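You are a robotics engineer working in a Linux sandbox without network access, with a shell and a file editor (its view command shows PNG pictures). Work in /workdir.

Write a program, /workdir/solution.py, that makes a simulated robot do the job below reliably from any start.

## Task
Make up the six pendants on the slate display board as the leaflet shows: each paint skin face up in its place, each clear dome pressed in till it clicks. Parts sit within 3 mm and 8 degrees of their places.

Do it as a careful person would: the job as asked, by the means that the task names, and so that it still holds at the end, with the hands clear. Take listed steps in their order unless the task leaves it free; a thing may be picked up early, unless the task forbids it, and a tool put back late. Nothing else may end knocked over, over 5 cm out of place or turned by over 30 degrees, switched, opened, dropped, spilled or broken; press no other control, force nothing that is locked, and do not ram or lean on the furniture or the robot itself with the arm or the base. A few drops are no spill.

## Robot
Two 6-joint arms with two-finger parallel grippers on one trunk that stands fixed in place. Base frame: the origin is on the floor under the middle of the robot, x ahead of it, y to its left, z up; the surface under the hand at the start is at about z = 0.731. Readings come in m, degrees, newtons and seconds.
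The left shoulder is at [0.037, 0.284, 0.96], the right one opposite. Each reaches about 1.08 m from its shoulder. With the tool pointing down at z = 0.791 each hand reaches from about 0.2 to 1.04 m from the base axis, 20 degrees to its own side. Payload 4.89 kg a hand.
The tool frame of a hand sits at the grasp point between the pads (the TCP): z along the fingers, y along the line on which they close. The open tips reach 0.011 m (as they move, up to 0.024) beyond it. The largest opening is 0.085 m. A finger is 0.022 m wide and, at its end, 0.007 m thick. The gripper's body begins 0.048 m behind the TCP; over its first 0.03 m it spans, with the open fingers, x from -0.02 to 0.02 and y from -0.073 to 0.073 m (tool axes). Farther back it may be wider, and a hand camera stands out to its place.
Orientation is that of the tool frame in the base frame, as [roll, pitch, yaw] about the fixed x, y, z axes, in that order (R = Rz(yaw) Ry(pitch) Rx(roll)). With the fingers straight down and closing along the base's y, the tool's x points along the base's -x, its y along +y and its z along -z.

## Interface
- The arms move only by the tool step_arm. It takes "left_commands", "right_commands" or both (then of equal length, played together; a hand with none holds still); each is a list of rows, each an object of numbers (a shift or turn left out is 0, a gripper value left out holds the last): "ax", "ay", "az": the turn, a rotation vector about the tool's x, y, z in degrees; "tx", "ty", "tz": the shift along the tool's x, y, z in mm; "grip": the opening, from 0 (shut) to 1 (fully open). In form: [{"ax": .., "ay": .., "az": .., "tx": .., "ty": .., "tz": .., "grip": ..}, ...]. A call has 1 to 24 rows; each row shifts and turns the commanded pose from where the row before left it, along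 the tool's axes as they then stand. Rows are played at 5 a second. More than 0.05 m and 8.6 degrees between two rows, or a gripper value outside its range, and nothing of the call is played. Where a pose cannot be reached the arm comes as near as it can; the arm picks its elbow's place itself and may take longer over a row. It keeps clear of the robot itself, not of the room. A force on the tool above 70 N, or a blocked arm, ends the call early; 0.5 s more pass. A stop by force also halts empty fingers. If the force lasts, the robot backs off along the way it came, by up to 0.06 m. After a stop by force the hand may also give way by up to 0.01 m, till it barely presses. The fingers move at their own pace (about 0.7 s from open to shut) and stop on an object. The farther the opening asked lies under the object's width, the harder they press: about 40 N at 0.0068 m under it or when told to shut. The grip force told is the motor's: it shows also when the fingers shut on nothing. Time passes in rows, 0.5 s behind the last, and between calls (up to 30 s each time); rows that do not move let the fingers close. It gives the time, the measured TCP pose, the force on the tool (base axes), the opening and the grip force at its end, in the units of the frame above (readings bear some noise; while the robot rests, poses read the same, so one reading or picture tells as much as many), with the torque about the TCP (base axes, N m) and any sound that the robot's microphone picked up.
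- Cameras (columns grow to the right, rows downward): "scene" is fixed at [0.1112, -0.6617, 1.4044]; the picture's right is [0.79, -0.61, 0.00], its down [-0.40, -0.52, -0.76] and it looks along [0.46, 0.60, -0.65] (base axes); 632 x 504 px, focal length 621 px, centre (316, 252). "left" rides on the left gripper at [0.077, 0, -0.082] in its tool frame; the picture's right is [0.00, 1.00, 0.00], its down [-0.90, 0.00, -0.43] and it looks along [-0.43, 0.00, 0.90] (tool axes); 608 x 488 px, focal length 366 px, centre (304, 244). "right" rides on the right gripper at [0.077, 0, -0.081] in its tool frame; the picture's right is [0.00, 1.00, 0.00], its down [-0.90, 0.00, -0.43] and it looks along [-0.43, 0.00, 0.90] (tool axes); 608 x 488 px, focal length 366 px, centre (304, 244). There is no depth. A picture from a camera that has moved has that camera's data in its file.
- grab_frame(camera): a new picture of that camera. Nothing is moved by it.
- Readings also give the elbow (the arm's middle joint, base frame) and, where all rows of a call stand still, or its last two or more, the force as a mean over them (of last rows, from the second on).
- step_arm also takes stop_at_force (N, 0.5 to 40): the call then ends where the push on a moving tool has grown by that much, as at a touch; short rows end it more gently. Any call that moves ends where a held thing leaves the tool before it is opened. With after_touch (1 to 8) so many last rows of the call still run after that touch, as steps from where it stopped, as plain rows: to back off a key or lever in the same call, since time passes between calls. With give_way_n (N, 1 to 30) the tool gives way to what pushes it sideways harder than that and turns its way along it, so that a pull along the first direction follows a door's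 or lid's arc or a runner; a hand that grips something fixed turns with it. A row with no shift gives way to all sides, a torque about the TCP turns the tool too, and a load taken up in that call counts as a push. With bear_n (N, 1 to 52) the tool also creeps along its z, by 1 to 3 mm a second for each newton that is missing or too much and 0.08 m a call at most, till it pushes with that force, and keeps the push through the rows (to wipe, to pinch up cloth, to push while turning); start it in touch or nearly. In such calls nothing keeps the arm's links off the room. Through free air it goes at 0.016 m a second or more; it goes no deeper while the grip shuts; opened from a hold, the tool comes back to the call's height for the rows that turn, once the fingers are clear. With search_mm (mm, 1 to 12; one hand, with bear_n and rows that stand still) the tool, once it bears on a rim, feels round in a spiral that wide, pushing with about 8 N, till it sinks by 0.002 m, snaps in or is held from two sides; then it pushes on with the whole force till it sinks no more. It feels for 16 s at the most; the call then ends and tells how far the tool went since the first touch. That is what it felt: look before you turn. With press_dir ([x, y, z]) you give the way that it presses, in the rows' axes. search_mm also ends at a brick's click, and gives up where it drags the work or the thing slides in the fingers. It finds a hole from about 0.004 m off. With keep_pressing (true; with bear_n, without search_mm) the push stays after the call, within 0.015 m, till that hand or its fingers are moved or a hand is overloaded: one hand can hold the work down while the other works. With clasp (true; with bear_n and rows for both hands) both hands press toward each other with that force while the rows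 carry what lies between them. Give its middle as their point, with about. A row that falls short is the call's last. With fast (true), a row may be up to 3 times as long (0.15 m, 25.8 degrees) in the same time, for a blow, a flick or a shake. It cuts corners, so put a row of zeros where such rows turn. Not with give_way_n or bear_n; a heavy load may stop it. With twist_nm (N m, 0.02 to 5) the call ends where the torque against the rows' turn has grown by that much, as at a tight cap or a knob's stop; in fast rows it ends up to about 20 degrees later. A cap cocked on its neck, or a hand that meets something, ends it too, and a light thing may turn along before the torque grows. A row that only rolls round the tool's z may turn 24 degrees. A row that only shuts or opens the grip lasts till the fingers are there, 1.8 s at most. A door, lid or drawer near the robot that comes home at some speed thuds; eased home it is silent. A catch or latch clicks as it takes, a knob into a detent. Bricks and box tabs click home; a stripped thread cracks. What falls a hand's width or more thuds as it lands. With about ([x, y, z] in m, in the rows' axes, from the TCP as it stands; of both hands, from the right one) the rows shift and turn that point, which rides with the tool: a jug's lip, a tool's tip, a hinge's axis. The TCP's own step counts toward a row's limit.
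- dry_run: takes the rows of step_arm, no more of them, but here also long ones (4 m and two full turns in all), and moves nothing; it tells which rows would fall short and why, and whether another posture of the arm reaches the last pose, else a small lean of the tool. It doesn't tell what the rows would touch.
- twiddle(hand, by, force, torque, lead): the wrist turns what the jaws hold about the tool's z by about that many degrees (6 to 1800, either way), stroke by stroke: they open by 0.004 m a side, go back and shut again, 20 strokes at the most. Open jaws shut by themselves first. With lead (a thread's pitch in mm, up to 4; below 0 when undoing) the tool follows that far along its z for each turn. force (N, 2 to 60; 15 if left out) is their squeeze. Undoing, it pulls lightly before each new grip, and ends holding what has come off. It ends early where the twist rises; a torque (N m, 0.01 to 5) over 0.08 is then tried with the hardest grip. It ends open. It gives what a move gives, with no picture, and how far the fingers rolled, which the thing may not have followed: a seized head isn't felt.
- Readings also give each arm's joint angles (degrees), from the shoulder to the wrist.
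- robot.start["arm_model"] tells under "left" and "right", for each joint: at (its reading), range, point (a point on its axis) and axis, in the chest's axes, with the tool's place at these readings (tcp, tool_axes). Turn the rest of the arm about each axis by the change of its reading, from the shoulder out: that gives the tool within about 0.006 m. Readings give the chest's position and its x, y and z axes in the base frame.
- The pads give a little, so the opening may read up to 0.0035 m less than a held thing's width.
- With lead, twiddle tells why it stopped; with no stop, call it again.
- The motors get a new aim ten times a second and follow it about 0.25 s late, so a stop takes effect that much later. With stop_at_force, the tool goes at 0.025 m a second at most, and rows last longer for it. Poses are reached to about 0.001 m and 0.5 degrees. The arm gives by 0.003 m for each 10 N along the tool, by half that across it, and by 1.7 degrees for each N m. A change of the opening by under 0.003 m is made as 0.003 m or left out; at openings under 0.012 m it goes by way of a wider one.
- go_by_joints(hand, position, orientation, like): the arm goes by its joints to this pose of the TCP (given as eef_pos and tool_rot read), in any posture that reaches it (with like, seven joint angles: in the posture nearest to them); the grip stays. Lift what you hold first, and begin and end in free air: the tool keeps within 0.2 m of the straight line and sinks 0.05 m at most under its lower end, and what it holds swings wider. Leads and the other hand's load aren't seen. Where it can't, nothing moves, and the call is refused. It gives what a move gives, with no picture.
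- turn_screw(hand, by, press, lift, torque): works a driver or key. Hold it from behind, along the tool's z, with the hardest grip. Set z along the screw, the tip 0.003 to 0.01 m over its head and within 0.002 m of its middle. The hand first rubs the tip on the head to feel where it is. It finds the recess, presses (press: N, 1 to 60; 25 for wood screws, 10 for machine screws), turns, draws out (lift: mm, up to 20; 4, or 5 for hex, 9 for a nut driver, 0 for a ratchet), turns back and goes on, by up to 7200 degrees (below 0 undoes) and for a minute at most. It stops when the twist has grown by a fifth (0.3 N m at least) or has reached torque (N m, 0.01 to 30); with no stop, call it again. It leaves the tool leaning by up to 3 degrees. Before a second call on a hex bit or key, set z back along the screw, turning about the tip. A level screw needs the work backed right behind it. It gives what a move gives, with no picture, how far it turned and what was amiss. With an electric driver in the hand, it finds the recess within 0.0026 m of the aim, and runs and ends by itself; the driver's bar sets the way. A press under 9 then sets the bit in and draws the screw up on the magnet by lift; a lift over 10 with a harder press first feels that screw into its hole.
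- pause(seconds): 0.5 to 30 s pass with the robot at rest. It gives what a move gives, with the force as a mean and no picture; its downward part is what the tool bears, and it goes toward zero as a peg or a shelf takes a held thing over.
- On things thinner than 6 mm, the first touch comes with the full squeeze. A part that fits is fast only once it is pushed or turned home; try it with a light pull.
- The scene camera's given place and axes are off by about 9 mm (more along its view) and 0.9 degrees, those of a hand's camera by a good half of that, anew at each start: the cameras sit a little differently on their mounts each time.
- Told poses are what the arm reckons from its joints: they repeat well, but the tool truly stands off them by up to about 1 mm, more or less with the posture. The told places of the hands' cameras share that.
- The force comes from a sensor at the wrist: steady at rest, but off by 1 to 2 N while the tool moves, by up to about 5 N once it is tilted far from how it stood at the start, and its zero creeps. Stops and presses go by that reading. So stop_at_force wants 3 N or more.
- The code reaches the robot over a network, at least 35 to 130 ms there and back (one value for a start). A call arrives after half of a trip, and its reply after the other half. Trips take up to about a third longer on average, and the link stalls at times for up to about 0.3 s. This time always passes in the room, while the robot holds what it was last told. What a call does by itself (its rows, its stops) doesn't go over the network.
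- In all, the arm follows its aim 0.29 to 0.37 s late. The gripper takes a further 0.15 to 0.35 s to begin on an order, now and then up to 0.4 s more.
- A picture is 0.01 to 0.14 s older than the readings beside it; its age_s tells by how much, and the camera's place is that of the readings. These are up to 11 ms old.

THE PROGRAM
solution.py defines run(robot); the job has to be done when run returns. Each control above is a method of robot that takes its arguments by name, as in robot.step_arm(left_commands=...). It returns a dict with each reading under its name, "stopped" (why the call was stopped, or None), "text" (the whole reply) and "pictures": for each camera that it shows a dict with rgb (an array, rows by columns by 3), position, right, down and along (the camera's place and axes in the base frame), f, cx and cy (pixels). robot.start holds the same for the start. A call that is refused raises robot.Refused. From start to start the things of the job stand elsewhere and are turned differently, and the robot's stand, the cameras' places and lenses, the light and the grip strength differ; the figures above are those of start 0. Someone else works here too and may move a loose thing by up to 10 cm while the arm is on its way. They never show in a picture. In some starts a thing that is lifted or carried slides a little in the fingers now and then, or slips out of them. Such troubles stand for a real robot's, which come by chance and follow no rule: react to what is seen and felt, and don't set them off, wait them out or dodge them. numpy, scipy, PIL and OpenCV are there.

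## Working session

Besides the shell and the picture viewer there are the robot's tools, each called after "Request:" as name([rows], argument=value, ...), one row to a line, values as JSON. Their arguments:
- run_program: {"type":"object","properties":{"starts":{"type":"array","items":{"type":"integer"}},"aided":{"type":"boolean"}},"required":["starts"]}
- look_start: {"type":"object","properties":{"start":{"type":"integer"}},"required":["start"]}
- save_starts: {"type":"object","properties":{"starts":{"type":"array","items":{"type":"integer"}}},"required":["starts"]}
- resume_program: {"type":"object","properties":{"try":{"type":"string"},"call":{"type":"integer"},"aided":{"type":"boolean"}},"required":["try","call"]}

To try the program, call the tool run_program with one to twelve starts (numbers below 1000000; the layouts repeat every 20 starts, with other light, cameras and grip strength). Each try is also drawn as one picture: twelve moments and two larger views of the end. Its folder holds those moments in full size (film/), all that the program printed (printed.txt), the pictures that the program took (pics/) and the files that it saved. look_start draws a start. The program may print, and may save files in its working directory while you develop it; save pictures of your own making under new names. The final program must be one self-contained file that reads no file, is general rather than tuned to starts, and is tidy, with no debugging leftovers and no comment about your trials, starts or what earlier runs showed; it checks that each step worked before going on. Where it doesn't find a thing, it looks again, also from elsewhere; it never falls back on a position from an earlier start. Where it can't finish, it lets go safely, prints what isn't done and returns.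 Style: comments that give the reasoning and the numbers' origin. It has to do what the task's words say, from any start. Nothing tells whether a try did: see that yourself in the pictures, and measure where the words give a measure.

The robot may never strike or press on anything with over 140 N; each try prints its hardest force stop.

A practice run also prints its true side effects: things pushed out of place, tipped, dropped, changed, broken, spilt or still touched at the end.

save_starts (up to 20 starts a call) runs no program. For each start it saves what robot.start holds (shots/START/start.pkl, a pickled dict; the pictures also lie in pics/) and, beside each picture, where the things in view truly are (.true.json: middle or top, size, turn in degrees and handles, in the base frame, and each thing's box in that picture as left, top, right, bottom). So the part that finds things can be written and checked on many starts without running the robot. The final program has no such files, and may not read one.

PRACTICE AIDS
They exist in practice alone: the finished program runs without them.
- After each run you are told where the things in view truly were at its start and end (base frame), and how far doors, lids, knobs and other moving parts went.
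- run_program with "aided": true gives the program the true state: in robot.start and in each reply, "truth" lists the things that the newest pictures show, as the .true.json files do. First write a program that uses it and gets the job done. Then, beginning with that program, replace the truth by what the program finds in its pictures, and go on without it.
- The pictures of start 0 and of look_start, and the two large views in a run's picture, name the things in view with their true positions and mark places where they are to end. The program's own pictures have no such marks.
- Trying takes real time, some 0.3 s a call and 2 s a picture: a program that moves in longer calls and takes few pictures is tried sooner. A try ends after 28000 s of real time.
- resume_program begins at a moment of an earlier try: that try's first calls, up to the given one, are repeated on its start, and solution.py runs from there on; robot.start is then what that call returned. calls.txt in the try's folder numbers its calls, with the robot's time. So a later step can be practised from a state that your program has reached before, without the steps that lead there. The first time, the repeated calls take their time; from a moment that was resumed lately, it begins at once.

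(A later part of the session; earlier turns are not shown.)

```bash
cd /workdir; cat src/p1.py src/p2.py
```

```text
"""Make up the six pendants on the slate display board.

The hands map the table with their cameras, calibrate those on a thing of known
shape, and then follow the leaflet: strips, bezels, paint skins, domes. Each part
goes through one loop: find it, measure it, grip it, measure it in the fingers,
seat it by feel, and look whether it sits. What goes wrong on the way only sends
the part round that loop again.

Lengths are in mm, angles in degrees and forces in N. A pose is a 4 x 4 matrix,
in the base frame unless said otherwise.
"""
import copy
import itertools
import operator

import cv2
import numpy as np
from numpy.linalg import inv, norm
from scipy import ndimage
from scipy.spatial.transform import Rotation


# ------------------------------------------------------------------ geometry

def pose(at=(0, 0, 0), turn=(0, 0, 0)):
    """The pose with this origin and this rotation vector."""
    matrix = np.eye(4)
    matrix[:3, :3] = cv2.Rodrigues(np.radians(np.asarray(turn, float)))[0]
    matrix[:3, 3] = at
    return matrix


def flat(x, y, z, yaw=0):
    return pose((x, y, z), (0, 0, yaw))


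def raised(where, height):
    return pose((0, 0, height)) @ where


def apply(where, points):
    return np.asarray(points, float) @ where[:3, :3].T + where[:3, 3]


def offset(start, end):
    """Shift and rotation vector from one pose to another, in the axes of the first."""
    step = inv(start) @ end
    return np.r_[step[:3, 3], Rotation.from_matrix(step[:3, :3]).as_rotvec(degrees=True)]


def nudged(where, step):
    """The reverse of offset."""
    return where @ pose(step[:3], step[3:])


def apart(one, other):
    """Distance between two poses as seen from above."""
    return norm(one[:2, 3] - other[:2, 3])


def yaw_of(where):
    return np.degrees(np.arctan2(-where[0, 1], where[1, 1]))


def tilt_of(where):
    return np.degrees(np.arccos(np.clip(where[2, 2], -1, 1)))


def wrapped(angle):
    return (angle + 180) % 360 - 180


def unit(vectors):
    return vectors / (norm(vectors, axis=-1, keepdims=True) + 1e-12)


# -------------------------------------------------------------------- shapes
# An edge is sampled as rows of point, tangent and facing; a sample can be seen
# from the side that it faces. A facing is given as (outward, upward).
# All sizes were measured on the kit, by fitting these edges to close pictures.

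TOP, BOTTOM, OUTSIDE = (0, 1), (0, -1), (1, -0.15)
CORNERS = np.array([(-1, -1), (1, -1), (1, 1), (-1, 1)])
OVERHEAD = np.array([0, 0, 1000])


def line(start, end, z, facing=TOP):
    """Samples of a level straight edge, with its outside to the right."""
    start, end = np.array([*start, z], float), np.array([*end, z], float)
    count = max(3, int(norm(end - start) / 4))
    along = unit(end - start)
    points = start + np.outer((np.arange(count) + 0.5) / count, end - start)
    faces = [along[1] * facing[0], -along[0] * facing[0], facing[1]]
    return np.c_[points, np.tile([*along, *faces], (count, 1))]


def rectangle(length, width, z, facing=TOP, y=0):
    corners = CORNERS * (length / 2, width / 2) + (0, y)
    return np.vstack([line(corners[i - 1], corners[i], z, facing) for i in range(4)])


def circle(radius, z, facing=TOP, centre=(0, 0), arc=(0, 360), count=60):
    angle = np.radians(arc[0] + (arc[1] - arc[0]) * (np.arange(count) + 0.5) / count)
    cos, sin, one = np.cos(angle), np.sin(angle), np.ones(count)
    return np.c_[centre[0] + radius * cos, centre[1] + radius * sin, z * one,
                 -sin, cos, 0 * one, facing[0] * cos, facing[0] * sin, facing[1] * one]


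def flanks(radius, low, high, eye):
    """The straight sides of a cylinder's silhouette, which show unless it is seen end on."""
    aside = radius * unit(np.cross(eye, (0, 0, 1)))
    heights = np.arange(low + 1, high, 1.5) if abs(unit(eye)[2]) < 0.6 else []
    samples = [(*(side * aside[:2]), z, 0, 0, 1, *eye) for side in (-1, 1) for z in heights]
    return np.reshape(samples, (-1, 9))


def puck(radius, low, high, *details):
    """The edges of a short cylinder, as a function of the eye that they are seen from."""
    above = np.vstack([circle(radius, high), circle(radius, low, OUTSIDE), *details])
    below = np.vstack([circle(radius, low, BOTTOM), circle(radius, high, (1, 0.15))])
    return lambda eye: np.r_[above if eye[2] > high else below, flanks(radius, low, high, eye)]


def dome_edges(eye):
    """A dome is a cylinder, 8 high, under a flattened cap. Being clear, it shows little
    more than its silhouette and its foot, whose far side the glass draws in a little."""
    sight = unit(eye - (0, 0, 6))
    across = unit(np.cross(sight, (1, 0.3, 0)))
    normals = circle(1, 0)[:, :2] @ [across, np.cross(sight, across)]
    normals, axes = normals[normals[:, 2] > 0], np.array([17.3, 17.3, 7])
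    cap = np.c_[axes * unit(axes * normals) + (0, 0, 8), np.cross(sight, normals),
                np.tile(sight, (len(normals), 1))]
    facing, far_radius = (TOP, 16) if eye[2] > 0 else (BOTTOM, 17)
    outer = np.degrees(np.arctan2(eye[1] * facing[1], eye[0] * facing[1]))
    return np.r_[cap, flanks(17.3, 0, 8, eye),
                 circle(17.3, 0, facing, arc=(outer - 90, outer + 90), count=30),
                 circle(far_radius, 0, facing, arc=(outer + 110, outer + 250), count=16)]


def facing_edges(edges, where, eye):
    """Those samples of a thing's edges that face an eye."""
    eye = apply(inv(where), eye)
    edges = edges(eye) if callable(edges) else edges
    return edges[np.sum(edges[:, 6:] * (eye - edges[:, :3]), axis=1) > 0]


class Shape:
    """A kind of thing. Its origin lies in the middle of its foot. It is measured by its
    edges; the outline holds those on its top, by which it is picked out in a wide view."""

    def __init__(self, name, size, edges):
        self.name, self.edges = name, edges
        self.length, self.width, self.height = size
        self.round = self.length == self.width
        self.middle = np.array([0, 0, self.height / 2])
        outline = edges(OVERHEAD) if callable(edges) else edges
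        self.outline = outline[outline[:, 2] == self.height]
        if self.round:
            rim = circle(self.width / 2, 0, count=20)[:, :2]
        else:
            corners = CORNERS * size[:2] / 2
            rim = np.vstack([np.linspace(corners[i - 1], corners[i], 5, False) for i in range(4)])
        self.hull = np.array([(x, y, z) for x, y in rim for z in (0, self.height)])

    def flipped(self, where):
        return where @ pose(self.middle, (0, 180, 0)) @ pose(-self.middle)

    def bottom(self, where):
        """Height of the lowest point at a pose."""
        return apply(where, self.hull)[:, 2].min()

    def distance(self, points):
        """Signed distance of points, given in the shape's frame, from its solid hull."""
        beyond = abs(points - self.middle) - np.array([self.length, self.width, self.height]) / 2
        if self.round:
            beyond = np.stack([norm(points[..., :2], axis=-1) - self.width / 2, beyond[..., 2]], -1)
        return norm(np.maximum(beyond, 0), axis=-1) + np.minimum(beyond.max(axis=-1), 0)


# Seats in the frame of what holds them. Slots and loops point along +y.
RECESSES = [flat(0, 40, 13), flat(0, -40, 13)]
POCKETS = [flat(x, -4, 10) for x in (-58, 0, 58)]
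SKIN_SEAT, DOME_SEAT = flat(0, 0, 3.5), flat(0, 0, 7.3)

BOARD = Shape("board", (210, 170, 18), np.vstack(
    [rectangle(210, 170, 18), rectangle(210, 170, 0, OUTSIDE)]
    + [rectangle(177.2, 59.2, 18, y=y) for y in (40, -40)]))
STRIP = Shape("strip", (176, 58, 14), np.vstack(
    [line(CORNERS[i - 1] * (88, 29), CORNERS[i] * (88, 29), 14) for i in range(3)]
    # The fourth side is broken by the slots, which lead into the three pockets.
    + [line((min(88, x + 22), 29), (max(-88, x - 22), 29), 14) for x in (-87, -29, 29, 87)]
    + [circle(20.6, 14, centre=(x, -4), arc=(112, 428), count=30) for x in (-58, 0, 58)]
    + [line((x + side, 17), (x + side, 28), 14) for x in (-58, 0, 58) for side in (-6.25, 6.25)]))
LOOP = np.vstack([circle(radius, z, facing, (0, 24.4), arc, count)
                  for z, facing in ((4.3, TOP), (1, BOTTOM))
                  for radius, arc, count in ((5.3, (-20, 200), 12), (2.75, (0, 360), 10))])
WALL = puck(20, 2, 12, circle(18.45, 12))


def floor_edges(eye):
    """As much of the edge of a bezel's floor as shows through its mouth."""
    floor = circle(17.5, 3.5, (-1, 0))
    in_mouth = floor[:, :2] + (eye[:2] - floor[:, :2]) * (12 - 3.5) / max(eye[2] - 3.5, 1)
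    return floor[norm(in_mouth, axis=1) < 18.45]


def cup_edges(eye):
    """A bezel without its loop."""
    return np.r_[WALL(eye), floor_edges(eye)]


BEZEL = Shape("bezel", (40, 40, 12), lambda eye: np.r_[cup_edges(eye), LOOP])
SKIN = Shape("skin", (34, 34, 4), puck(17, 0.6, 3.8))
DOME = Shape("dome", (34.6, 34.6, 15), dome_edges)
REST = Shape("skin rest", (188, 124, 10),
             np.r_[rectangle(188, 124, 10), rectangle(188, 124, 0, OUTSIDE)])
MAT = Shape("mat", (199, 135, 6),
            np.r_[rectangle(199, 135, 6, (-1, 0)), rectangle(199, 135, 0, (1, 0))])
POST = Shape("post", (20, 20, 19), circle(10, 19))  # the skins lie on six of these
POSTS = [flat(x, y, 0) for x in (-62, 0, 62) for y in (-31, 31)]
LEAFLET_WIDTH, LEAFLET_DEPTH, LEAFLET_HEIGHT = 424, 165, 275  # a wedge that leans back by 30

# The leaflet's view from above, with the loops up: rows from the top, then from the left.
COLOURS = [("red", "yellow", "green"), ("blue", "purple", "pink")]
# As an average hand camera shows them: the table top's logarithms of red, green and blue
# less their mean, and the hues of the paints and of the wooden rest.
TOP_TINT = np.array([0, 0.095, -0.095])
HUES = {"red": 5, "yellow": 46, "green": 107, "blue": 225, "purple": 277, "pink": 347}
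WOOD_HUE = 32


# -------------------------------------------------------------------- vision

def tip_of(opening):
    """How far the tips stand beyond the TCP. They swing on links; fitted to touches."""
    return np.sqrt(57.5 ** 2 - (opening / 2 - 5.6) ** 2) - 33.3


def sample(image, pixels):
    """The image's values at an array of fractional (column, row) places."""
    grid = pixels.reshape(len(pixels), -1, 2).astype(np.float32)
    values = cv2.remap(image, grid, None, cv2.INTER_LINEAR)
    return values.reshape(pixels.shape[:-1] + image.shape[2:])


def greenness(logs):
    return logs[..., 1] - (logs[..., 0] + logs[..., 2]) / 2


def white_balance(views):
    """Gains that undo the cast of a camera and the light. In views from high up, the
    greenest of the common colours is the table top's, and that is known."""
    colours = np.vstack([cv2.blur(view.rgb, (6, 6))[::6, ::6].reshape(-1, 3) for view in views])
    logs = np.log(colours[colours.mean(axis=1) > min(28, colours.mean() / 2)] + 2.0)
    tints = logs - logs.mean(axis=1, keepdims=True)
    tint = np.median(tints[greenness(tints) >= np.percentile(greenness(tints), 80)], axis=0)
    for _ in range(6):
        tint = np.average(tints, 0, np.exp(-np.sum((tints - tint) ** 2, axis=1) / 0.04 ** 2))
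    return np.exp(TOP_TINT - tint)


class View:
    """One picture of a hand's camera."""

    DARK = 20  # grey levels added before the logarithm, so that grain in the dark stays small

    def __init__(self, picture, arm):
        self.arm, self.tool, self.rgb = arm, arm.pose, picture["rgb"]
        self.told = pose(np.array(picture["position"]) * 1000)
        axes = np.transpose([picture[axis] for axis in ("right", "down", "along")])
        self.told[:3, :3] = Rotation.from_matrix(axes).as_matrix()
        self.focus = picture["f"]
        self.centre = np.array([picture["cx"], picture["cy"]]) - 0.5
        self.develop()
        self.clear = np.zeros(self.rgb.shape[:2], np.uint8)
        self.clear[4:-4, 4:-4] = 1
        # Boxes round each finger and its links; wider while the camera's place is unsure.
        half, tip, spare = arm.opening / 2, tip_of(arm.opening), 1 if arm.calibrated else 6
        for depth, across, along in ((11, (half, half + 9), (tip - 40, tip)),
                                     (8, (half + 5, half + 16), (tip - 42, tip - 8)),
                                     (15, (half + 3, half + 26), (-60, tip - 42))):
            for side in (-1, 1):
                box = itertools.product((-depth - spare, depth + spare),
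                                        (side * (across[0] - spare), side * (across[1] + spare)),
                                        (along[0], along[1] + spare))
                self.blank(self.clear, apply(self.tool, list(box)))

    def develop(self):
        """Balance the colours and take logarithms, in which an edge is as strong in shadow
        as in light."""
        balanced = np.float32(self.rgb * self.arm.gains)
        self.levels = cv2.GaussianBlur(balanced, (0, 0), 0.7) + self.DARK
        self.logs = np.log(self.levels)
        self.grain = max(0.003, np.median(norm(np.diff(self.logs[::4], axis=1), axis=2)))

    @property
    def camera(self):
        return self.told @ self.arm.mount_error

    @property
    def eye(self):
        return self.camera[:3, 3]

    def project(self, points, camera=None):
        camera = self.camera if camera is None else camera
        local = (points - camera[:3, 3]) @ camera[:3, :3]
        return self.centre + self.focus * local[..., :2] / np.maximum(local[..., 2:], 5)

    def blank(self, mask, points):
        """Strike the convex hull of these points from a mask."""
        cv2.fillConvexPoly(mask, cv2.convexHull(np.int32(np.round(self.project(points)))), 0)

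    def without(self, things, edges_only=False):
        """This view with things masked, for measuring what lies behind them; or with only
        their edges masked, so that those are not taken for another's."""
        other, mask = copy.copy(self), np.ones_like(self.clear)
        for thing in things:
            pieces = [thing.shape.hull]
            if edges_only:
                pieces = [edge[:3] + np.outer((-1, 1), edge[3:6])
                          for edge in facing_edges(thing.shape.edges, thing.pose, self.eye)]
            for piece in pieces:
                self.blank(mask, apply(thing.pose, piece))
        margin = np.ones((5, 5) if edges_only else (7, 7), np.uint8)
        other.clear = self.clear & cv2.erode(mask, margin)
        return other

    def shows(self, points):
        return sample(self.clear, self.project(points)) > 0

    def slid(self, where, rise):
        """A pose moved along the line of sight, so that it shows at the same place."""
        sight = self.eye - where[:3, 3]
        return pose(sight * rise / sight[2]) @ where

    def disc(self, where, radius, z):
        """Pixels on a disc about a pose's axis: those that are not masked, if there are any."""
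        points = apply(where, np.vstack([circle(ring, z, count=8 * ring)[:, :3]
                                         for ring in range(1, radius + 1)]))
        shown = self.shows(points)
        return self.project(points[shown | ~shown.any()])

    def colour(self, where, radius, z):
        """Median colour on such a disc: hue, saturation and logarithms."""
        logs = np.median(sample(self.logs, self.disc(where, radius, z)), axis=0)
        rgb = np.maximum(np.exp(logs) - self.DARK, 1)
        hue, saturation, _ = cv2.cvtColor(rgb[None, None], cv2.COLOR_RGB2HSV)[0, 0]
        return hue, saturation, logs

    def streaks(self, where, z, mirroring=False):
        """How far fine bright streaks stand out of the grain on the face of a round part."""
        grey, kernel = self.logs.mean(axis=2), cv2.getStructuringElement(cv2.MORPH_ELLIPSE, (7, 7))
        bright = cv2.morphologyEx(grey, cv2.MORPH_TOPHAT, kernel)
        if mirroring:  # a flat face shows a lamp as a broad patch, whose ragged rim is no streak
            patch = cv2.dilate(grey - bright, kernel, iterations=4)
            bright[(bright > 0.1) & (patch > grey - 0.08)] = 0
        peaks, usual = np.percentile(sample(bright, self.disc(where, 12, z)), (97, 50))
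        return peaks - 3 * usual


class Trace:
    """Where a view shows the edges that are expected at a pose.

    slide lets the whole pattern shift by so many pixels first, which keeps
    single samples from settling on a parallel edge. window is how far, in
    pixels, each sample then looks for itself.
    """

    STEP = 0.5  # pixels between the samples across an edge

    def __init__(self, view, edges, where, window=0.7, slide=0):
        edges = facing_edges(edges, where, view.eye)
        points = apply(where, edges[:, :3])
        used = view.shows(points) if len(edges) else np.zeros(0, bool)
        self.view, self.points = view, edges[used, :3]
        self.share, self.score = used.sum() / max(1, len(edges)), 0.0
        self.usable = used.sum() >= 8
        if not self.usable:
            return
        pixels = view.project(points[used])
        along = unit(view.project(apply(where, self.points + 0.1 * edges[used, 3:6])) - pixels)
        self.normals = along[:, ::-1] * (1, -1)
        reach = np.ceil(slide + 2 * window + 2)
        across = np.arange(-reach, reach + 0.1, self.STEP)
        patch = sample(view.levels, pixels[:, None, None]
                       + across[:, None, None] * self.normals[:, None, None]
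                       + np.array([-1.5, 0, 1.5])[:, None] * along[:, None, None])
        patch /= patch.mean(axis=(1, 2), keepdims=True)
        profile = patch.mean(axis=2)
        slope = norm(profile[:, 2:] - profile[:, :-2], axis=2) + 1e-9
        sideways = norm(patch[:, 1:-1, 2] - patch[:, 1:-1, 0], axis=2) / 3
        across = across[1:-1]
        # An edge counts fully once it stands clear of the grain and runs the right way.
        merit = slope ** 2 / (slope ** 2 + view.grain ** 2 + 4 * sideways ** 2)
        rows, expected = np.arange(len(pixels)), np.zeros(len(pixels))
        if slide:
            ridge = merit * (slope / ndimage.maximum_filter1d(slope, 7, axis=1)) ** 2
            shifts = np.mgrid[-slide:slide + 1, -slide:slide + 1].reshape(2, -1).T
            moves = shifts[norm(shifts, axis=1) <= slide] @ self.normals.T
            cells = np.round((moves - across[0]) / self.STEP).astype(int)
            expected = moves[np.argmax(ridge[rows, cells].sum(axis=1))]
        crest = np.zeros(slope.shape, bool)
        crest[:, 1:-1] = (slope[:, 1:-1] >= slope[:, :-2]) & (slope[:, 1:-1] > slope[:, 2:])
        liking = crest * merit * np.exp(-0.5 * ((across - expected[:, None]) / (1.5 * window)) ** 2)
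        best = np.clip(np.argmax(liking, axis=1), 1, len(across) - 2)
        before, peak, after = (slope[rows, best + i] for i in (-1, 0, 1))
        vertex = (after - before) / np.maximum(2 * (2 * peak - before - after), 1e-9)
        found = across[best] + self.STEP * np.clip(vertex, -1, 1)
        self.targets = pixels + found[:, None] * self.normals
        nearness = np.exp(-0.5 * ((found - expected) / window) ** 2)
        self.weights = (crest * merit)[rows, best] * nearness
        self.score = float(self.weights.mean())

    def misfit(self, where, camera=None):
        """Weighted distances from the edges. Errors along an edge are not independent,
        so that a view counts like 40 samples with 0.3 pixels of noise."""
        pixels = self.view.project(apply(where, self.points), camera)
        scale = np.sqrt(self.weights * min(1, 40 / len(pixels))) / 0.3
        return scale * np.sum((pixels - self.targets) * self.normals, axis=1)


def improve(residuals, values):
    """One Gauss-Newton step."""
    now = residuals(values)
    slopes = np.transpose([(residuals(values + step) - now) / 0.01
                           for step in 0.01 * np.eye(len(values))])
    return values - np.linalg.lstsq(slopes, now, rcond=None)[0]


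# How far a fit may stray from its guess: shifts and turns in the thing's own axes.
LYING = np.array([20, 20, 0.2, 0.3, 0.3, 20])
LEVEL = np.array([20, 20, 15, 0.5, 0.5, 20])
FREE = np.array([20, 20, 15, 15, 15, 20])
SCORE = operator.itemgetter(1)  # of what fit returns
CHANCE = 0.42  # the score that grain and clutter can reach; a thing in plain view has 0.7 or more


def fit(views, edges, guess, leeway, slide=4):
    """The pose near a guess at which the edges lie on those of the views, and a
    score from 0 to 1: the share of them that the views bear out."""
    def placed(values):
        return guess @ pose(values[:3], (*values[3:5], 0)) @ flat(0, 0, 0, values[5])

    def sized(values):
        return placed(values) @ np.diag([1 + values[6] / 100] * 3 + [1])

    # Light and blur make things seem up to half a percent larger or smaller than they are.
    found, leeway = np.zeros(7), np.r_[leeway, 0.4]
    plan = facing_edges(edges, np.eye(4), OVERHEAD)
    if np.allclose(np.sum(plan[:, :2] * plan[:, 3:5], axis=1), 0):
        leeway[5] = 0.01  # rings show no turn
    for window in (2, 1.5, 1.2, 1, 0.7, 0.7):
        traces = [Trace(view, edges, sized(found), window, slide) for view in views]
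        traces, slide = [trace for trace in traces if trace.usable], 0
        if not traces:
            return guess, 0.0
        found = improve(lambda values: np.concatenate(
            [trace.misfit(sized(values)) for trace in traces] + [values / leeway]), found)
    return placed(found), np.prod([trace.score for trace in traces]) ** (1 / len(traces))


def edge_map(view, grid, cell):
    """The edges of a view, redrawn on a level grid of points. Their directions are given
    as doubled angles, so that it doesn't matter which side is the brighter."""
    pixels, height = view.project(grid), view.eye[2] - grid[0, 0, 2]
    # Beyond some 55 degrees from the vertical, things are too distorted to be matched.
    clear = sample(view.clear, pixels) * (norm(grid - view.eye, axis=2) < 1.75 * height)
    clear = cv2.erode(clear, np.ones((3, 3), np.uint8))
    blur = max(0.3, 0.5 * cell * view.focus / height)
    logs = sample(cv2.GaussianBlur(view.logs, (0, 0), blur), pixels)
    dx, dy = cv2.Scharr(logs, -1, 0, 1), cv2.Scharr(logs, -1, 1, 0)
    energy = np.sum(dx * dx + dy * dy, axis=2)
    floor = 3 * np.percentile(energy[clear > 0], 40) + 1e-6 if clear.any() else 1
    doubled = np.dstack([np.sum(dx * dx - dy * dy, axis=2), np.sum(2 * dx * dy, axis=2)])
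    return np.float32(doubled * (clear / (energy + floor))[..., None])


def edge_pattern(view, edges, where, pivot, half, cell):
    """How edges at a pose would show in an edge map through the pivot, half cells round it."""
    edges, sight = facing_edges(edges, where, view.eye), view.eye - apply(where, pivot)
    flatten = where[:3, :3].T @ np.r_[np.eye(2), [-sight[:2] / sight[2]]]
    cells = np.round((edges[:, :3] - pivot) @ flatten / cell).astype(int)
    cells = np.clip(cells, -half, half) + half
    tx, ty = unit(edges[:, 3:6] @ flatten).T
    pattern = np.zeros((2 * half + 1, 2 * half + 1, 2), np.float32)
    np.add.at(pattern, tuple(cells.T), np.c_[ty * ty - tx * tx, -2 * tx * ty] / max(1, len(edges)))
    return pattern


def search(views, edges, place, spread, heights, turns, cell):
    """Poses, the best first, at which edges agree with all views: within spread of a
    place, at any of these heights and turned in any of these ways."""
    points = facing_edges(edges, np.eye(4), OVERHEAD)[:, :3]
    pivot = np.array([0, 0, points[:, 2].mean()])
    half, reach = int(1.1 * norm(points - pivot, axis=1).max() / cell) + 2, int(spread / cell)
    steps = cell * np.arange(-reach - half, reach + half + 1)
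    grid = np.dstack(np.broadcast_arrays(place[0] + steps[:, None], place[1] + steps, pivot[2]))
    turns = [turn @ pose(-pivot) for turn in turns]
    middle = pose((*place[:2], np.mean(heights) + pivot[2]))
    patterns = [np.dstack([edge_pattern(view, edges, middle @ turn, pivot, half, cell)
                           for view in views]) for turn in turns]
    best, which = [], []
    for z in heights:
        seen = np.dstack([edge_map(view, grid + (0, 0, z), cell) for view in views]) / len(views)
        scores = np.array([cv2.matchTemplate(seen, pattern, cv2.TM_CCORR) for pattern in patterns])
        best.append(scores.max(axis=0))
        which.append(scores.argmax(axis=0))
    best = np.array(best)
    peaks = np.argwhere((best > 0.22) & (best == ndimage.maximum_filter(best, (5, 9, 9))))
    return [pose(grid[i + half, j + half] + (0, 0, heights[k])) @ turns[which[k][i, j]]
            for k, i, j in peaks[np.argsort(-best[tuple(peaks.T)])]]


def variants(view, edges, guess, spread, rises, cell):
    """A rough, level pose of a large thing, which may have settled on parallel edges,
    and the best others near it."""
    turns = [flat(0, 0, 0, yaw_of(guess) + yaw) for yaw in (-1.5, 0, 1.5)]
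    heights = guess[2, 3] + np.array(rises)
    return [guess] + search([view], edges, guess[:3, 3], spread, heights, turns, cell)[:3]


def loop_score(views, where):
    """How well the better view shows a bezel's loop; its wall may hide it from the other."""
    return max(Trace(view, LOOP, where, 0.8, 1).score for view in views)


def turned_to_loop(views, where):
    """A bezel's pose, turned about its axis to where the views show the loop, and how well."""
    turns = (where @ flat(0, 0, 0, yaw) for yaw in range(0, 360, 3))
    return max(((turned, loop_score(views, turned)) for turned in turns), key=SCORE)
```

```bash
cd /workdir; cat src/p3.py
```

```text
# ----------------------------------------------------------------- the table

class Thing:
    """Something that was seen on the table."""

    SPREAD = 22  # how far off a place from one distant view may be

    def __init__(self, shape, where, colour=None):
        self.shape, self.pose, self.colour = shape, where, colour
        self.seated, self.level = False, True
        self.spread = self.SPREAD  # how far it may lie from that pose
        self.sighting = np.inf  # distance of the best look at it so far
        self.failures = []  # the arms that have had trouble with it

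    @property
    def middle(self):
        return apply(self.pose, self.shape.middle)

    def distance(self, points):
        return self.shape.distance(apply(inv(self.pose), points))

    def beside(self, points):
        """Distance of points from the thing as seen from above; negative over it."""
        local = (points[..., :2] - self.middle[:2]) @ flat(0, 0, 0, yaw_of(self.pose))[:2, :2]
        if self.shape.round:
            return norm(local, axis=-1) - self.shape.width / 2
        return (abs(local) - (self.shape.length / 2, self.shape.width / 2)).max(axis=-1)

    @property
    def overturned(self):
        return tilt_of(self.pose) > 50

    @property
    def top(self):
        return self.pose[2, 3] + self.shape.height


def least_glare(views, where):
    return max(views, key=lambda view: view.colour(where, 12, SKIN.height)[1])


def paint_of(views, where):
    """The name of the paint on a disc at this pose, or None if it shows none."""
    hue, saturation, _ = least_glare(views, where).colour(where, 12, SKIN.height)
    name = min(HUES, key=lambda paint: abs(wrapped(hue - HUES[paint])))
    if name in ("red", "pink"):  # near in hue, but pink is the paler
        name = "red" if wrapped(hue) + 30 * (saturation - 0.5) > -3 else "pink"
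    # The table is a dull green and bare wood a dull yellow, so those two must be vivid.
    vivid = saturation > {"green": 0.36, "yellow": 0.6}.get(name, 0.25)
    return name if vivid and abs(wrapped(hue - HUES[name])) < min(25, abs(hue - WOOD_HUE)) else None


def patterns_of(view, places):
    """Spectra of a skin's marbling along rings round each of some places, without the slow
    changes that light makes."""
    grey = view.logs.mean(axis=2)
    rings = [circle(radius, SKIN.height, count=180)[:, :3] for radius in range(4, 16)]
    pixels = view.project(np.array([apply(where, rings) for where in places]))
    return unit(np.fft.rfft(sample(grey - cv2.GaussianBlur(grey, (0, 0), 3), pixels)))


def wrong_side(views, shape, where):
    """Whether views show the other side of a round part than this pose turns to them.
    Both sides have much the same outline, but a bezel's face is hollow, a skin's marbled,
    and a dome's glints. Only views that look at a side fairly squarely can tell."""
    facing = np.array([unit(view.eye - where[:3, 3]) @ where[:3, 2] for view in views])
    side = np.sign(max(facing, key=abs))
    views = list(itertools.compress(views, side * facing > (0.5 if shape is SKIN else 0.78)))
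    face = where if side > 0 else shape.flipped(where)
    if shape is BEZEL:
        shown = any(Trace(view, floor_edges, face, 1, 1).score > 0.52 for view in views)
    else:  # the limits lie midway between what faces and backs measure
        limit = 0.02 if shape is SKIN else 0.045
        shown = any(view.streaks(face, shape.height / 2, shape is DOME) > limit for view in views)
    return bool(views) and shown != (side > 0)


def tilted(tilts, ways):
    """Turns by these tilts toward all sides; a tilt of 90 goes so many ways."""
    return [flat(0, 0, 0, way) @ pose(turn=(tilt, 0, 0)) for tilt in tilts
            for way in np.linspace(0, 360, max(1, int(ways * np.sin(np.radians(tilt)))), False)]


def large_patches(mask):
    """A chart's mask without the patches that are smaller than a strip and its shadow."""
    patches, _ = ndimage.label(mask)
    return mask & (np.bincount(patches.ravel())[patches] > 600)


class Table:
    """What is known of the table, its walls and all that stands on it."""

    CELL = 5

    def __init__(self):
        self.z = 735.0  # about as the brief gives it; measured once the board is found
        xs, ys = np.arange(-100, 1500, self.CELL), np.arange(-1400, 1400, self.CELL)
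        self.cells = np.stack(np.meshgrid(xs, ys, indexing="ij"), axis=-1).astype(float)
        self.seen = np.zeros(self.cells.shape[:2], bool)
        self.green = self.seen.copy()
        self.bare = np.zeros(self.seen.shape)  # distance to where the top was not seen green
        self.clutter = self.bare + 1000  # distance to what stands on it but is not of the kit
        self.frame = np.eye(4)  # x runs from the front edge to the back wall
        self.low, self.high = np.full(2, -2000.0), np.full(2, 2000.0)  # its corners in that frame
        self.leaflets = []
        self.surveyed = False
        self.things = []

    def all(self, shape):
        return [thing for thing in self.things if thing.shape is shape]

    def forget(self, thing):
        if thing in self.things:
            self.things.remove(thing)

    # -- room to move

    def chart(self, view):
        """Add a view from high up to the map of the green top, and outline the top anew."""
        points = np.dstack([self.cells, np.full(self.seen.shape, self.z)])
        pixels = view.project(points)
        shown = (sample(view.clear, pixels) > 0) & ((points - view.eye) @ view.camera[:3, 2] > 50)
        shown &= norm(points - view.eye, axis=2) < 2.2 * (view.eye[2] - self.z)
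        logs = sample(cv2.GaussianBlur(view.logs, (0, 0), 1.2), pixels)
        # Walls, floor and paper are beige or brown: more red than green.
        green = shown & (greenness(logs) > 0.055) & (logs[..., 1] > logs[..., 0] + 0.01)
        self.seen |= shown
        self.green |= ndimage.binary_opening(green)
        self.bare = ndimage.distance_transform_edt(ndimage.binary_closing(self.green, iterations=5),
                                                   self.CELL)
        top = self.cells[large_patches(self.green)]
        if len(top) == 0:
            return
        hull = cv2.convexHull(np.float32(top))[:, 0]
        # The top is far longer than deep, so it is narrowest straight across.
        yaw = min(np.arange(-60, 60, 0.5), key=lambda a: np.ptp(hull @ flat(0, 0, 0, a)[:2, 0]))
        self.frame = flat(0, 0, 0, yaw)
        local = hull @ self.frame[:2, :2]
        self.low, self.high = local.min(axis=0), local.max(axis=0)

    def find_leaflets(self):
        """Find the leaflets by their lower edges: green before and beside, none behind."""
        explained = self.green.copy()
        for thing in self.things:
            if not thing.shape.round:
                explained |= thing.beside(self.cells) < 8
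        evidence = np.float32(self.seen) - 2 * np.float32(explained & self.seen)
        span = np.arange(-250, 251, self.CELL)
        around = np.stack(np.meshgrid(span, span, indexing="ij"), axis=-1)
        yaws, scores = yaw_of(self.frame) + np.arange(-16, 17, 2), []
        for yaw in yaws:
            behind, aside = np.moveaxis(around @ flat(0, 0, 0, yaw)[:2, :2], 2, 0)
            inner = (behind >= 0) & (behind < 30) & (abs(aside) < LEAFLET_WIDTH / 2)
            outer = (behind >= -15) & (behind < 30) & (abs(aside) < LEAFLET_WIDTH / 2 + 25)
            outer &= ~inner
            scores.append(np.minimum(cv2.filter2D(evidence, -1, inner / inner.sum()),
                                     -cv2.filter2D(evidence, -1, outer / outer.sum())))
        # They stand behind the work, in the rear half of the top, and need room to lean back.
        back = self.high[0] - self.cells @ self.frame[:2, 0]
        possible = (back > LEAFLET_DEPTH) & (back < (self.high[0] - self.low[0]) / 2)
        best, self.leaflets = np.max(scores, axis=0) * possible, []
        while best.max() > 0.4:
            peak = np.unravel_index(np.argmax(best), best.shape)
            yaw = yaws[np.argmax([score[peak] for score in scores])]
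            self.leaflets.append(flat(*self.cells[peak], 0, yaw))
            local = (self.cells - self.cells[peak]) @ self.leaflets[-1][:2, :2]
            best[(abs(local) < (100, LEAFLET_WIDTH)).all(axis=2)] = 0

    def find_clutter(self):
        """Chart whatever else hides the top, well away from the kit."""
        local = self.cells @ self.frame[:2, :2]
        inside = ((local > self.low + 40) & (local < self.high - 40)).all(axis=2)
        hidden = large_patches(inside & self.seen & ~self.green)
        for thing in self.things:
            hidden &= thing.beside(self.cells) > 250
        if hidden.any():
            self.clutter = ndimage.distance_transform_edt(~hidden, self.CELL)

    def charted(self, chart, points):
        cells = np.moveaxis(points[..., :2] - self.cells[0, 0], -1, 0) / self.CELL
        return ndimage.map_coordinates(chart, cells, order=0, mode="nearest")

    def clearance(self, points):
        """Distance of points from the leaflets, and from the clutter, which may be as tall."""
        distance = np.maximum(self.charted(self.clutter, points),
                              points[..., 2] - self.z - LEAFLET_HEIGHT)
        slant = np.hypot(LEAFLET_DEPTH, LEAFLET_HEIGHT)
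        for leaflet in self.leaflets:
            x, y, z = np.moveaxis(apply(inv(raised(leaflet, self.z)), points), -1, 0)
            face = (z * LEAFLET_DEPTH - x * LEAFLET_HEIGHT) / slant
            side = np.max([face, z - LEAFLET_HEIGHT, x - LEAFLET_DEPTH - 50], axis=0)
            end = abs(y) - LEAFLET_WIDTH / 2
            distance = np.minimum(distance, np.where((side > 0) & (end > 0), np.hypot(side, end),
                                                     np.maximum(side, end)))
        return distance

    def room(self, points):
        """Distance of points from all that is tall. Beyond the known top there is taken
        to be wall, except on the robot's side."""
        x, y, z = np.moveaxis(apply(inv(self.frame), points), -1, 0)
        distance = np.min([self.high[0] - x, self.high[1] - y, y - self.low[1],
                           self.clearance(points)], axis=0)
        if self.surveyed:
            return distance
        # Till then, a leaflet may stand anywhere on the top.
        return np.minimum(distance, np.maximum(z - self.z - LEAFLET_HEIGHT, self.low[0] - x))

    def lattice(self, spacing, border):
        """Evenly spread points on the top."""
        axes = [np.linspace(low + border, high - border,
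                            max(1, int(np.ceil((high - low - 2 * border) / spacing)) + 1))
                for low, high in zip(self.low, self.high)]
        return apply(self.frame, [(x, y, self.z) for x, y in itertools.product(*axes)])

    def bareness(self, points, part):
        """How far round points the top is known to be bare, but for this part."""
        listed = [thing.beside(points) for thing in self.things if thing is not part]
        # Seen at a slant, things hide some 15 mm of bare top behind them.
        return np.min([self.charted(self.bare, points) + 15] + listed, axis=0)

    def avoid(self, place):
        """Note that the top is not bare at a place after all."""
        self.bare = np.minimum(self.bare, norm(self.cells - place[:2], axis=2))

    def free_spots(self, part):
        """Places where a part can lie in any turn, with room for the fingers or to tumble."""
        radius = norm(part.shape.hull[0, :2]) + (50 if part.overturned else 25)
        spots = self.lattice(30, radius + (60 if part.overturned else 20))
        return spots[self.bareness(spots, part) > radius]

    def neighbours(self, part):
        """All that could be in the hand's way at a part."""
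        posts = [Thing(POST, rest.pose @ post) for rest in self.all(REST) for post in POSTS]
        return [thing for thing in self.things + posts
                if thing is not part and thing.beside(part.middle) < part.shape.length / 2 + 100]

    # -- things

    def supports(self, shape, place):
        """The heights at which a part could lie level at this place, the likeliest first."""
        beneath = [thing for thing in self.things
                   if thing.shape.length > max(50, shape.length) and thing.beside(place) < 4]
        heights = [self.z + POST.height for thing in beneath
                   if shape is SKIN and thing.shape is REST]
        for thing in sorted(beneath, key=lambda thing: -thing.top):
            heights.append(thing.top)
            if thing.beside(place) < -4:
                return heights
        return heights + [self.z]

    def settle(self, view, shape, point):
        """Fit a round part that shows at a point of one view, taking it to lie level."""
        edges, rim = (cup_edges, 11) if shape is BEZEL else (shape.edges, 4)
        guess = view.slid(pose(point), self.supports(shape, point)[0] + rim - point[2])
        return fit([view], edges, raised(guess, -rim), LYING + (0, 0, 2, 0, 0, 0), 8)

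    def gap_under(self, shape, where):
        """How far a part at this pose would float over the nearest support, or sink into it."""
        return min((shape.bottom(where) - height
                    for height in self.supports(shape, apply(where, shape.middle))), key=abs)

    def matches(self, views, part, turns, leeway, finer=None):
        """The poses, with score and paint, at which views show a part in one of some turns.
        Where those are only a rough sieve, the finer ones are tried on what they find."""
        shape, finds, tried = part.shape, [], []
        edges = cup_edges if shape is BEZEL else shape.edges
        # Its like, known to be another, must not pass for it; nor any ring for a dome.
        rivals = [thing for thing in self.things if thing is not part
                  and (thing.shape is shape or shape is DOME and thing.shape.round)]
        if finer:  # seen on edge, a ring is easily mimicked by straight edges
            fixed = [thing for thing in self.things if thing.seated or not thing.shape.round]
            views = [view.without(fixed, edges_only=True) for view in views]

        def vacant(where, depth=14):
            """Whether the part can be there: in no other's place, and sunk in by depth at most."""
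            middle = apply(where, shape.middle)
            if shape.round and self.gap_under(shape, where) < -depth:
                return False
            others = [thing for thing in rivals
                      if norm(thing.middle - middle) <= 13 or thing.distance(middle) <= 0]
            if shape is SKIN and others:  # its paint tells a skin from one that it lies on
                return paint_of(views, where) == part.colour != others[0].colour
            return not others

        def promise(start):
            return sum(Trace(view, edges, start, 1, 6).score for view in views)

        def fitted(start):
            where, score = fit(views, edges, start, leeway, 3 if finer else 7)
            if shape is DOME and leeway is LEVEL:
                # It has much the same outline either way up, but only one way at a likely height.
                score -= 0.015 * np.clip(abs(self.gap_under(shape, where)) - 1.5, 0, 4)
            return where, score

        # A strip looks much the same when shifted by a pocket, so the search must cover that.
        spread, cell = (part.spread, 1) if shape.round else (part.spread + 60, 2.5)
        guesses = search(views, edges, part.middle, spread, self.z + np.arange(-5, 48, 2.5 * cell),
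                         turns[::1 + len(turns) // 200], cell)
        for guess in filter(vacant, guesses):
            middle = apply(guess, shape.middle)
            if len(tried) == 5 or finer and any(norm(middle - other) < 14 for other in tried):
                continue
            tried.append(middle)
            if finer:
                heights = middle[2] - shape.middle[2] + np.arange(-8, 9, 2)
                starts = (search(views, edges, middle, 12, heights, finer, cell) + [guess])[:2]
                starts += [shape.flipped(start) for start in starts]
            else:
                starts = [pose(middle) @ turn @ pose(-shape.middle) for turn in turns]
                starts = [guess] * (len(turns) > 4) + sorted(starts, key=promise, reverse=True)[:4]
            where, score = max(map(fitted, starts), key=SCORE)
            taller = [thing for thing in self.things if thing is not part
                      and thing.top > middle[2] + shape.height and thing.beside(middle) > 5]
            if shape.round and wrong_side([view.without(taller) for view in views], shape, where):
                other = fitted(shape.flipped(where))
                # In the hand's shadow a dome does not glint, so a much better outline prevails.
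                shaded = shape is DOME and tilt_of(where) < 90 and other[1] < score - 0.15
                where, score = (where, score) if shaded else other
            paint = paint_of(views, where) if shape is SKIN else None
            if shape is BEZEL and score > CHANCE:
                where, loop = turned_to_loop(views, where)
                where = fit(views, BEZEL.edges, where, leeway, 0)[0]
                score *= loop > 0.5 or abs(where[2, 2]) < 0.3  # on edge, it may hide its loop
            # Pockets are 4 deep; an empty one looks like the back of a part that lies deeper.
            possible = vacant(where, 9 if tilt_of(where) < 50 else 6.5)
            if possible and (paint or shape is not SKIN) and score > (0.5 if finer else CHANCE):
                finds.append((where, score - (paint != part.colour), paint))
        return finds

    def locate(self, views, part):
        """Measure a part in views from several sides; says whether it is there. Two views do
        for one that lies level or askew. One that stands on edge takes three."""
        shape, finds = part.shape, []
        for twin in self.all(shape) if part.level else []:
            if twin is not part and not twin.seated and twin.distance(part.middle) < 0:
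                self.forget(twin)  # what overlaps it is the same part, listed twice
        if shape.round:
            groups = [(tilted((0, 180), 1), LEVEL), (tilted(range(10, 51, 10), 25), FREE),
                      (tilted((65, 90, 120, 150), 16), FREE,
                       tilted((64, 77, 105, 120, 135, 150), 25) + tilted((90,), 60))]
        else:
            level = [flat(0, 0, 0, yaw_of(part.pose) + turn / 2)
                     for turn in range(-part.spread, part.spread, 6)]
            askew = [turn @ pose(turn=(roll, pitch, 0)) for roll in range(-36, 37, 12)
                     for pitch in (0, 4, -4, 8, -8) for turn in level]
            groups = [(level, LEVEL), (askew, FREE)]
        # With more freedom anything fits a little better, which must not count.
        for group, handicap in zip(groups[:len(views)], (0, 0.06, 0.06)):
            if all(score < 0.72 - handicap for _, score, _ in finds):
                finds += [(where, score - handicap, paint)
                          for where, score, paint in self.matches(views, part, *group)]
        if not finds:
            return False
        part.pose, _, part.colour = max(finds, key=SCORE)
        part.spread, part.sighting, part.level = Thing.SPREAD, 0, tilt_of(part.pose) < 3
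        if shape.round:
            self.bed(part)
        return True

    def bed(self, part):
        """Decide whether a round part lies level. If so, what it lies on tells its height
        better than the views do."""
        shape = part.shape
        level = (flat(*part.middle, yaw_of(part.pose)) @ pose(turn=(0, 180 * part.overturned, 0))
                 @ pose(-shape.middle))
        gap, slack = self.gap_under(shape, level), 1
        # Glass is measured roughly: among the pockets there is no telling, while
        # clear of all edges it can only lie level.
        if shape is DOME and any(strip.beside(part.middle) <= 0 for strip in self.all(STRIP)):
            slack = 0
        elif shape is DOME and all(thing is part or abs(thing.beside(part.middle)) > 18
                                   for thing in self.things):
            slack = 2.5
        part.level = tilt_of(inv(level) @ part.pose) < 5 * slack ** 2 and abs(gap) < 2 * slack
        if part.level:
            part.pose = raised(level, -gap)

    def enter(self, view, shape, where, colour=None):
        """Note a sighting, as a thing already known if it can be that one."""
        single = shape in (BOARD, REST, MAT)
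        known = [thing for thing in self.all(shape) if single or apart(thing.pose, where) < 25]
        thing = known[0] if known else Thing(shape, where, colour)
        if not known:
            self.things.append(thing)
        if single and where[:3, 1] @ thing.pose[:3, 1] < 0:
            where = where @ flat(0, 0, 0, 180)  # they look the same both ways round
        sighting = norm(view.eye - where[:3, 3]) * (1 if view.arm.calibrated else 3)
        # A place is good to about a hundredth of the distance; beyond that, the thing has moved.
        moved = single and norm(offset(thing.pose, where)) > 0.015 * sighting
        if not thing.seated and (sighting < thing.sighting or moved):
            thing.pose, thing.colour, thing.sighting = where, colour, sighting
        return thing

    def scan(self, view, outline, z, yaws, cell):
        """Poses, the best first, at which a level outline shows anywhere in a view."""
        height, ahead = view.eye[2] - z, view.camera[:3, 2]
        place = view.eye + 0.8 * height * ahead
        turns = [flat(0, 0, 0, yaw) for yaw in yaws]
        return search([view], outline, place, height, [z], turns, cell)

    def screened(self, view, point):
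        """Whether a view shows a leaflet, with its pictures of the kit, in place of a point."""
        return self.clearance(np.linspace(point, view.eye, 40)).min() < 8

    def confirm(self, view, shape, guess):
        """The pose near a guess at which a view shows a large thing, or None."""
        starts = [view.slid(guess, rise) for rise in (-12, 12)]
        starts += variants(view, shape.edges, guess, 30, range(-16, 17, 8), 2.5)
        where, score = max((fit([view], shape.edges, start, LEVEL) for start in starts), key=SCORE)
        plain = score > 0.7
        if shape in (REST, MAT):  # a bare rectangle is easily mimicked, so more is asked of it
            hue, saturation, logs = view.colour(where, 20, shape.height)
            wooden = saturation > 0.3 and abs(hue - WOOD_HUE) < 15
            dark = logs.mean() < np.median(view.logs[view.clear > 0]) - 0.1 and not wooden
            plain = wooden and score > 0.78 if shape is REST else dark and score > 0.86
            plain = plain and not self.screened(view, where[:3, 3])
        if not plain or Trace(view, shape.edges, where).share <= 0.7:
            return None
        if self.surveyed and shape is not STRIP:
            return flat(*view.slid(where, self.z - where[2, 3])[:3, 3], yaw_of(where))
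        return where

    def spot_large(self, view):
        """Find the board, the strips, the skin rest and the mat in a view."""
        found = []
        for shape in (BOARD, STRIP, REST, MAT):
            ways = 2 if shape is STRIP else 1
            guesses = self.scan(view, shape.outline, self.z, np.arange(0, 180 * ways, 3), 3.2)
            for guess in guesses[:3 * ways]:
                taken = any(thing.beside(guess[:3, 3]) < 0 for thing in found
                            if shape is not STRIP or thing.shape is STRIP)
                where = None if taken else self.confirm(view, shape, guess)
                if where is not None:
                    found.append(self.enter(view, shape, where))
                    if shape is not STRIP:
                        break
        return found

    def identify(self, view, point):
        """Tell which round part shows at a point, if any: its shape, pose and paint."""
        where = pose(point)
        if paint_of([view], raised(where, -SKIN.height)):
            found, score = self.settle(view, SKIN, point)
            paint = paint_of([view], found)
            return (SKIN, found, paint) if paint and score > 0.4 else None
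        cup, cup_score = self.settle(view, BEZEL, point)
        # Glass shows the colour of what is under it; a bezel is grey and has its loop.
        inside = greenness(view.colour(where, 11, 0)[2])
        outside = greenness(sample(view.logs, view.project(apply(where, circle(26, 0)[:, :3]))))
        opaque = inside < 0.4 * np.percentile(outside, 15) and np.percentile(outside, 15) > 0.055
        if cup_score > CHANCE:
            cup, loop = turned_to_loop([view], cup)
            if opaque or cup_score + loop > 1.25:
                return BEZEL, cup, None
        found, score = self.settle(view, DOME, point)
        return (DOME, found, None) if score > 0.52 and not opaque else None

    def spot_round(self, view):
        """Find the loose bezels, skins and domes in a view."""
        cell, found = max(0.8, (view.eye[2] - self.z) / 330), []
        # Rings of several sizes, for the three kinds lying higher or lower than 12 mm.
        rings = [ring for radius in (17, 18.5, 20, 21.5)
                 for ring in self.scan(view, circle(radius, 0), self.z + 12, [0], cell)[:20]]
        # Pockets, and parts that sit in them, are rings too.
        taken = [apply(strip.pose @ pocket, (0, 0, 4)) for strip in self.all(STRIP)
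                 for pocket in POCKETS]
        taken += [apply(thing.pose, (0, 0, 10)) for thing in self.all(BEZEL) if thing.seated]
        taken = [(point, 12) for point in taken]
        for ring in rings:
            point = ring[:3, 3]
            local, sight = apply(inv(self.frame), point)[:2], unit(view.eye - point)
            if (any(norm(np.cross(other - point, sight)) < gap for other, gap in taken)
                    or (local < self.low - 10).any() or (local > self.high + 10).any()
                    or self.screened(view, point)
                    or not view.shows(apply(ring, BEZEL.hull * (1, 1, 0))).all()):
                continue
            identity = self.identify(view, point)
            taken.append((point, 26 if identity else 3))
            if identity:
                found.append(self.enter(view, *identity))
        return found

    def spot(self, view, large=True, keep=None):
        """Bring the things up to date with a view. A loose part is dropped from the
        list when a good look at its place no longer shows it."""
        found = (self.spot_large(view) if large else []) + self.spot_round(view)

        def doubt(thing):  # glare can make a skin pass for a dome, but not the reverse
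            return min(thing.sighting, 1 if thing.colour and thing in found else np.inf)

        for thing in list(self.things):
            shape = thing.shape
            if thing is keep or thing.seated or not (shape.round or shape is STRIP and large):
                continue
            replaced = any(doubt(other) < doubt(thing) and apart(thing.pose, other.pose) < 20
                           for other in self.things if other.shape.round and shape.round)
            sight = view.eye - thing.pose[:3, 3]
            plain = (norm(sight) < 295 + shape.length and sight[2] > 0.85 * norm(sight)
                     and thing.level and view.shows(apply(thing.pose, shape.hull * 1.1)).all())
            if replaced or plain and thing not in found:
                self.forget(thing)
        return found
```

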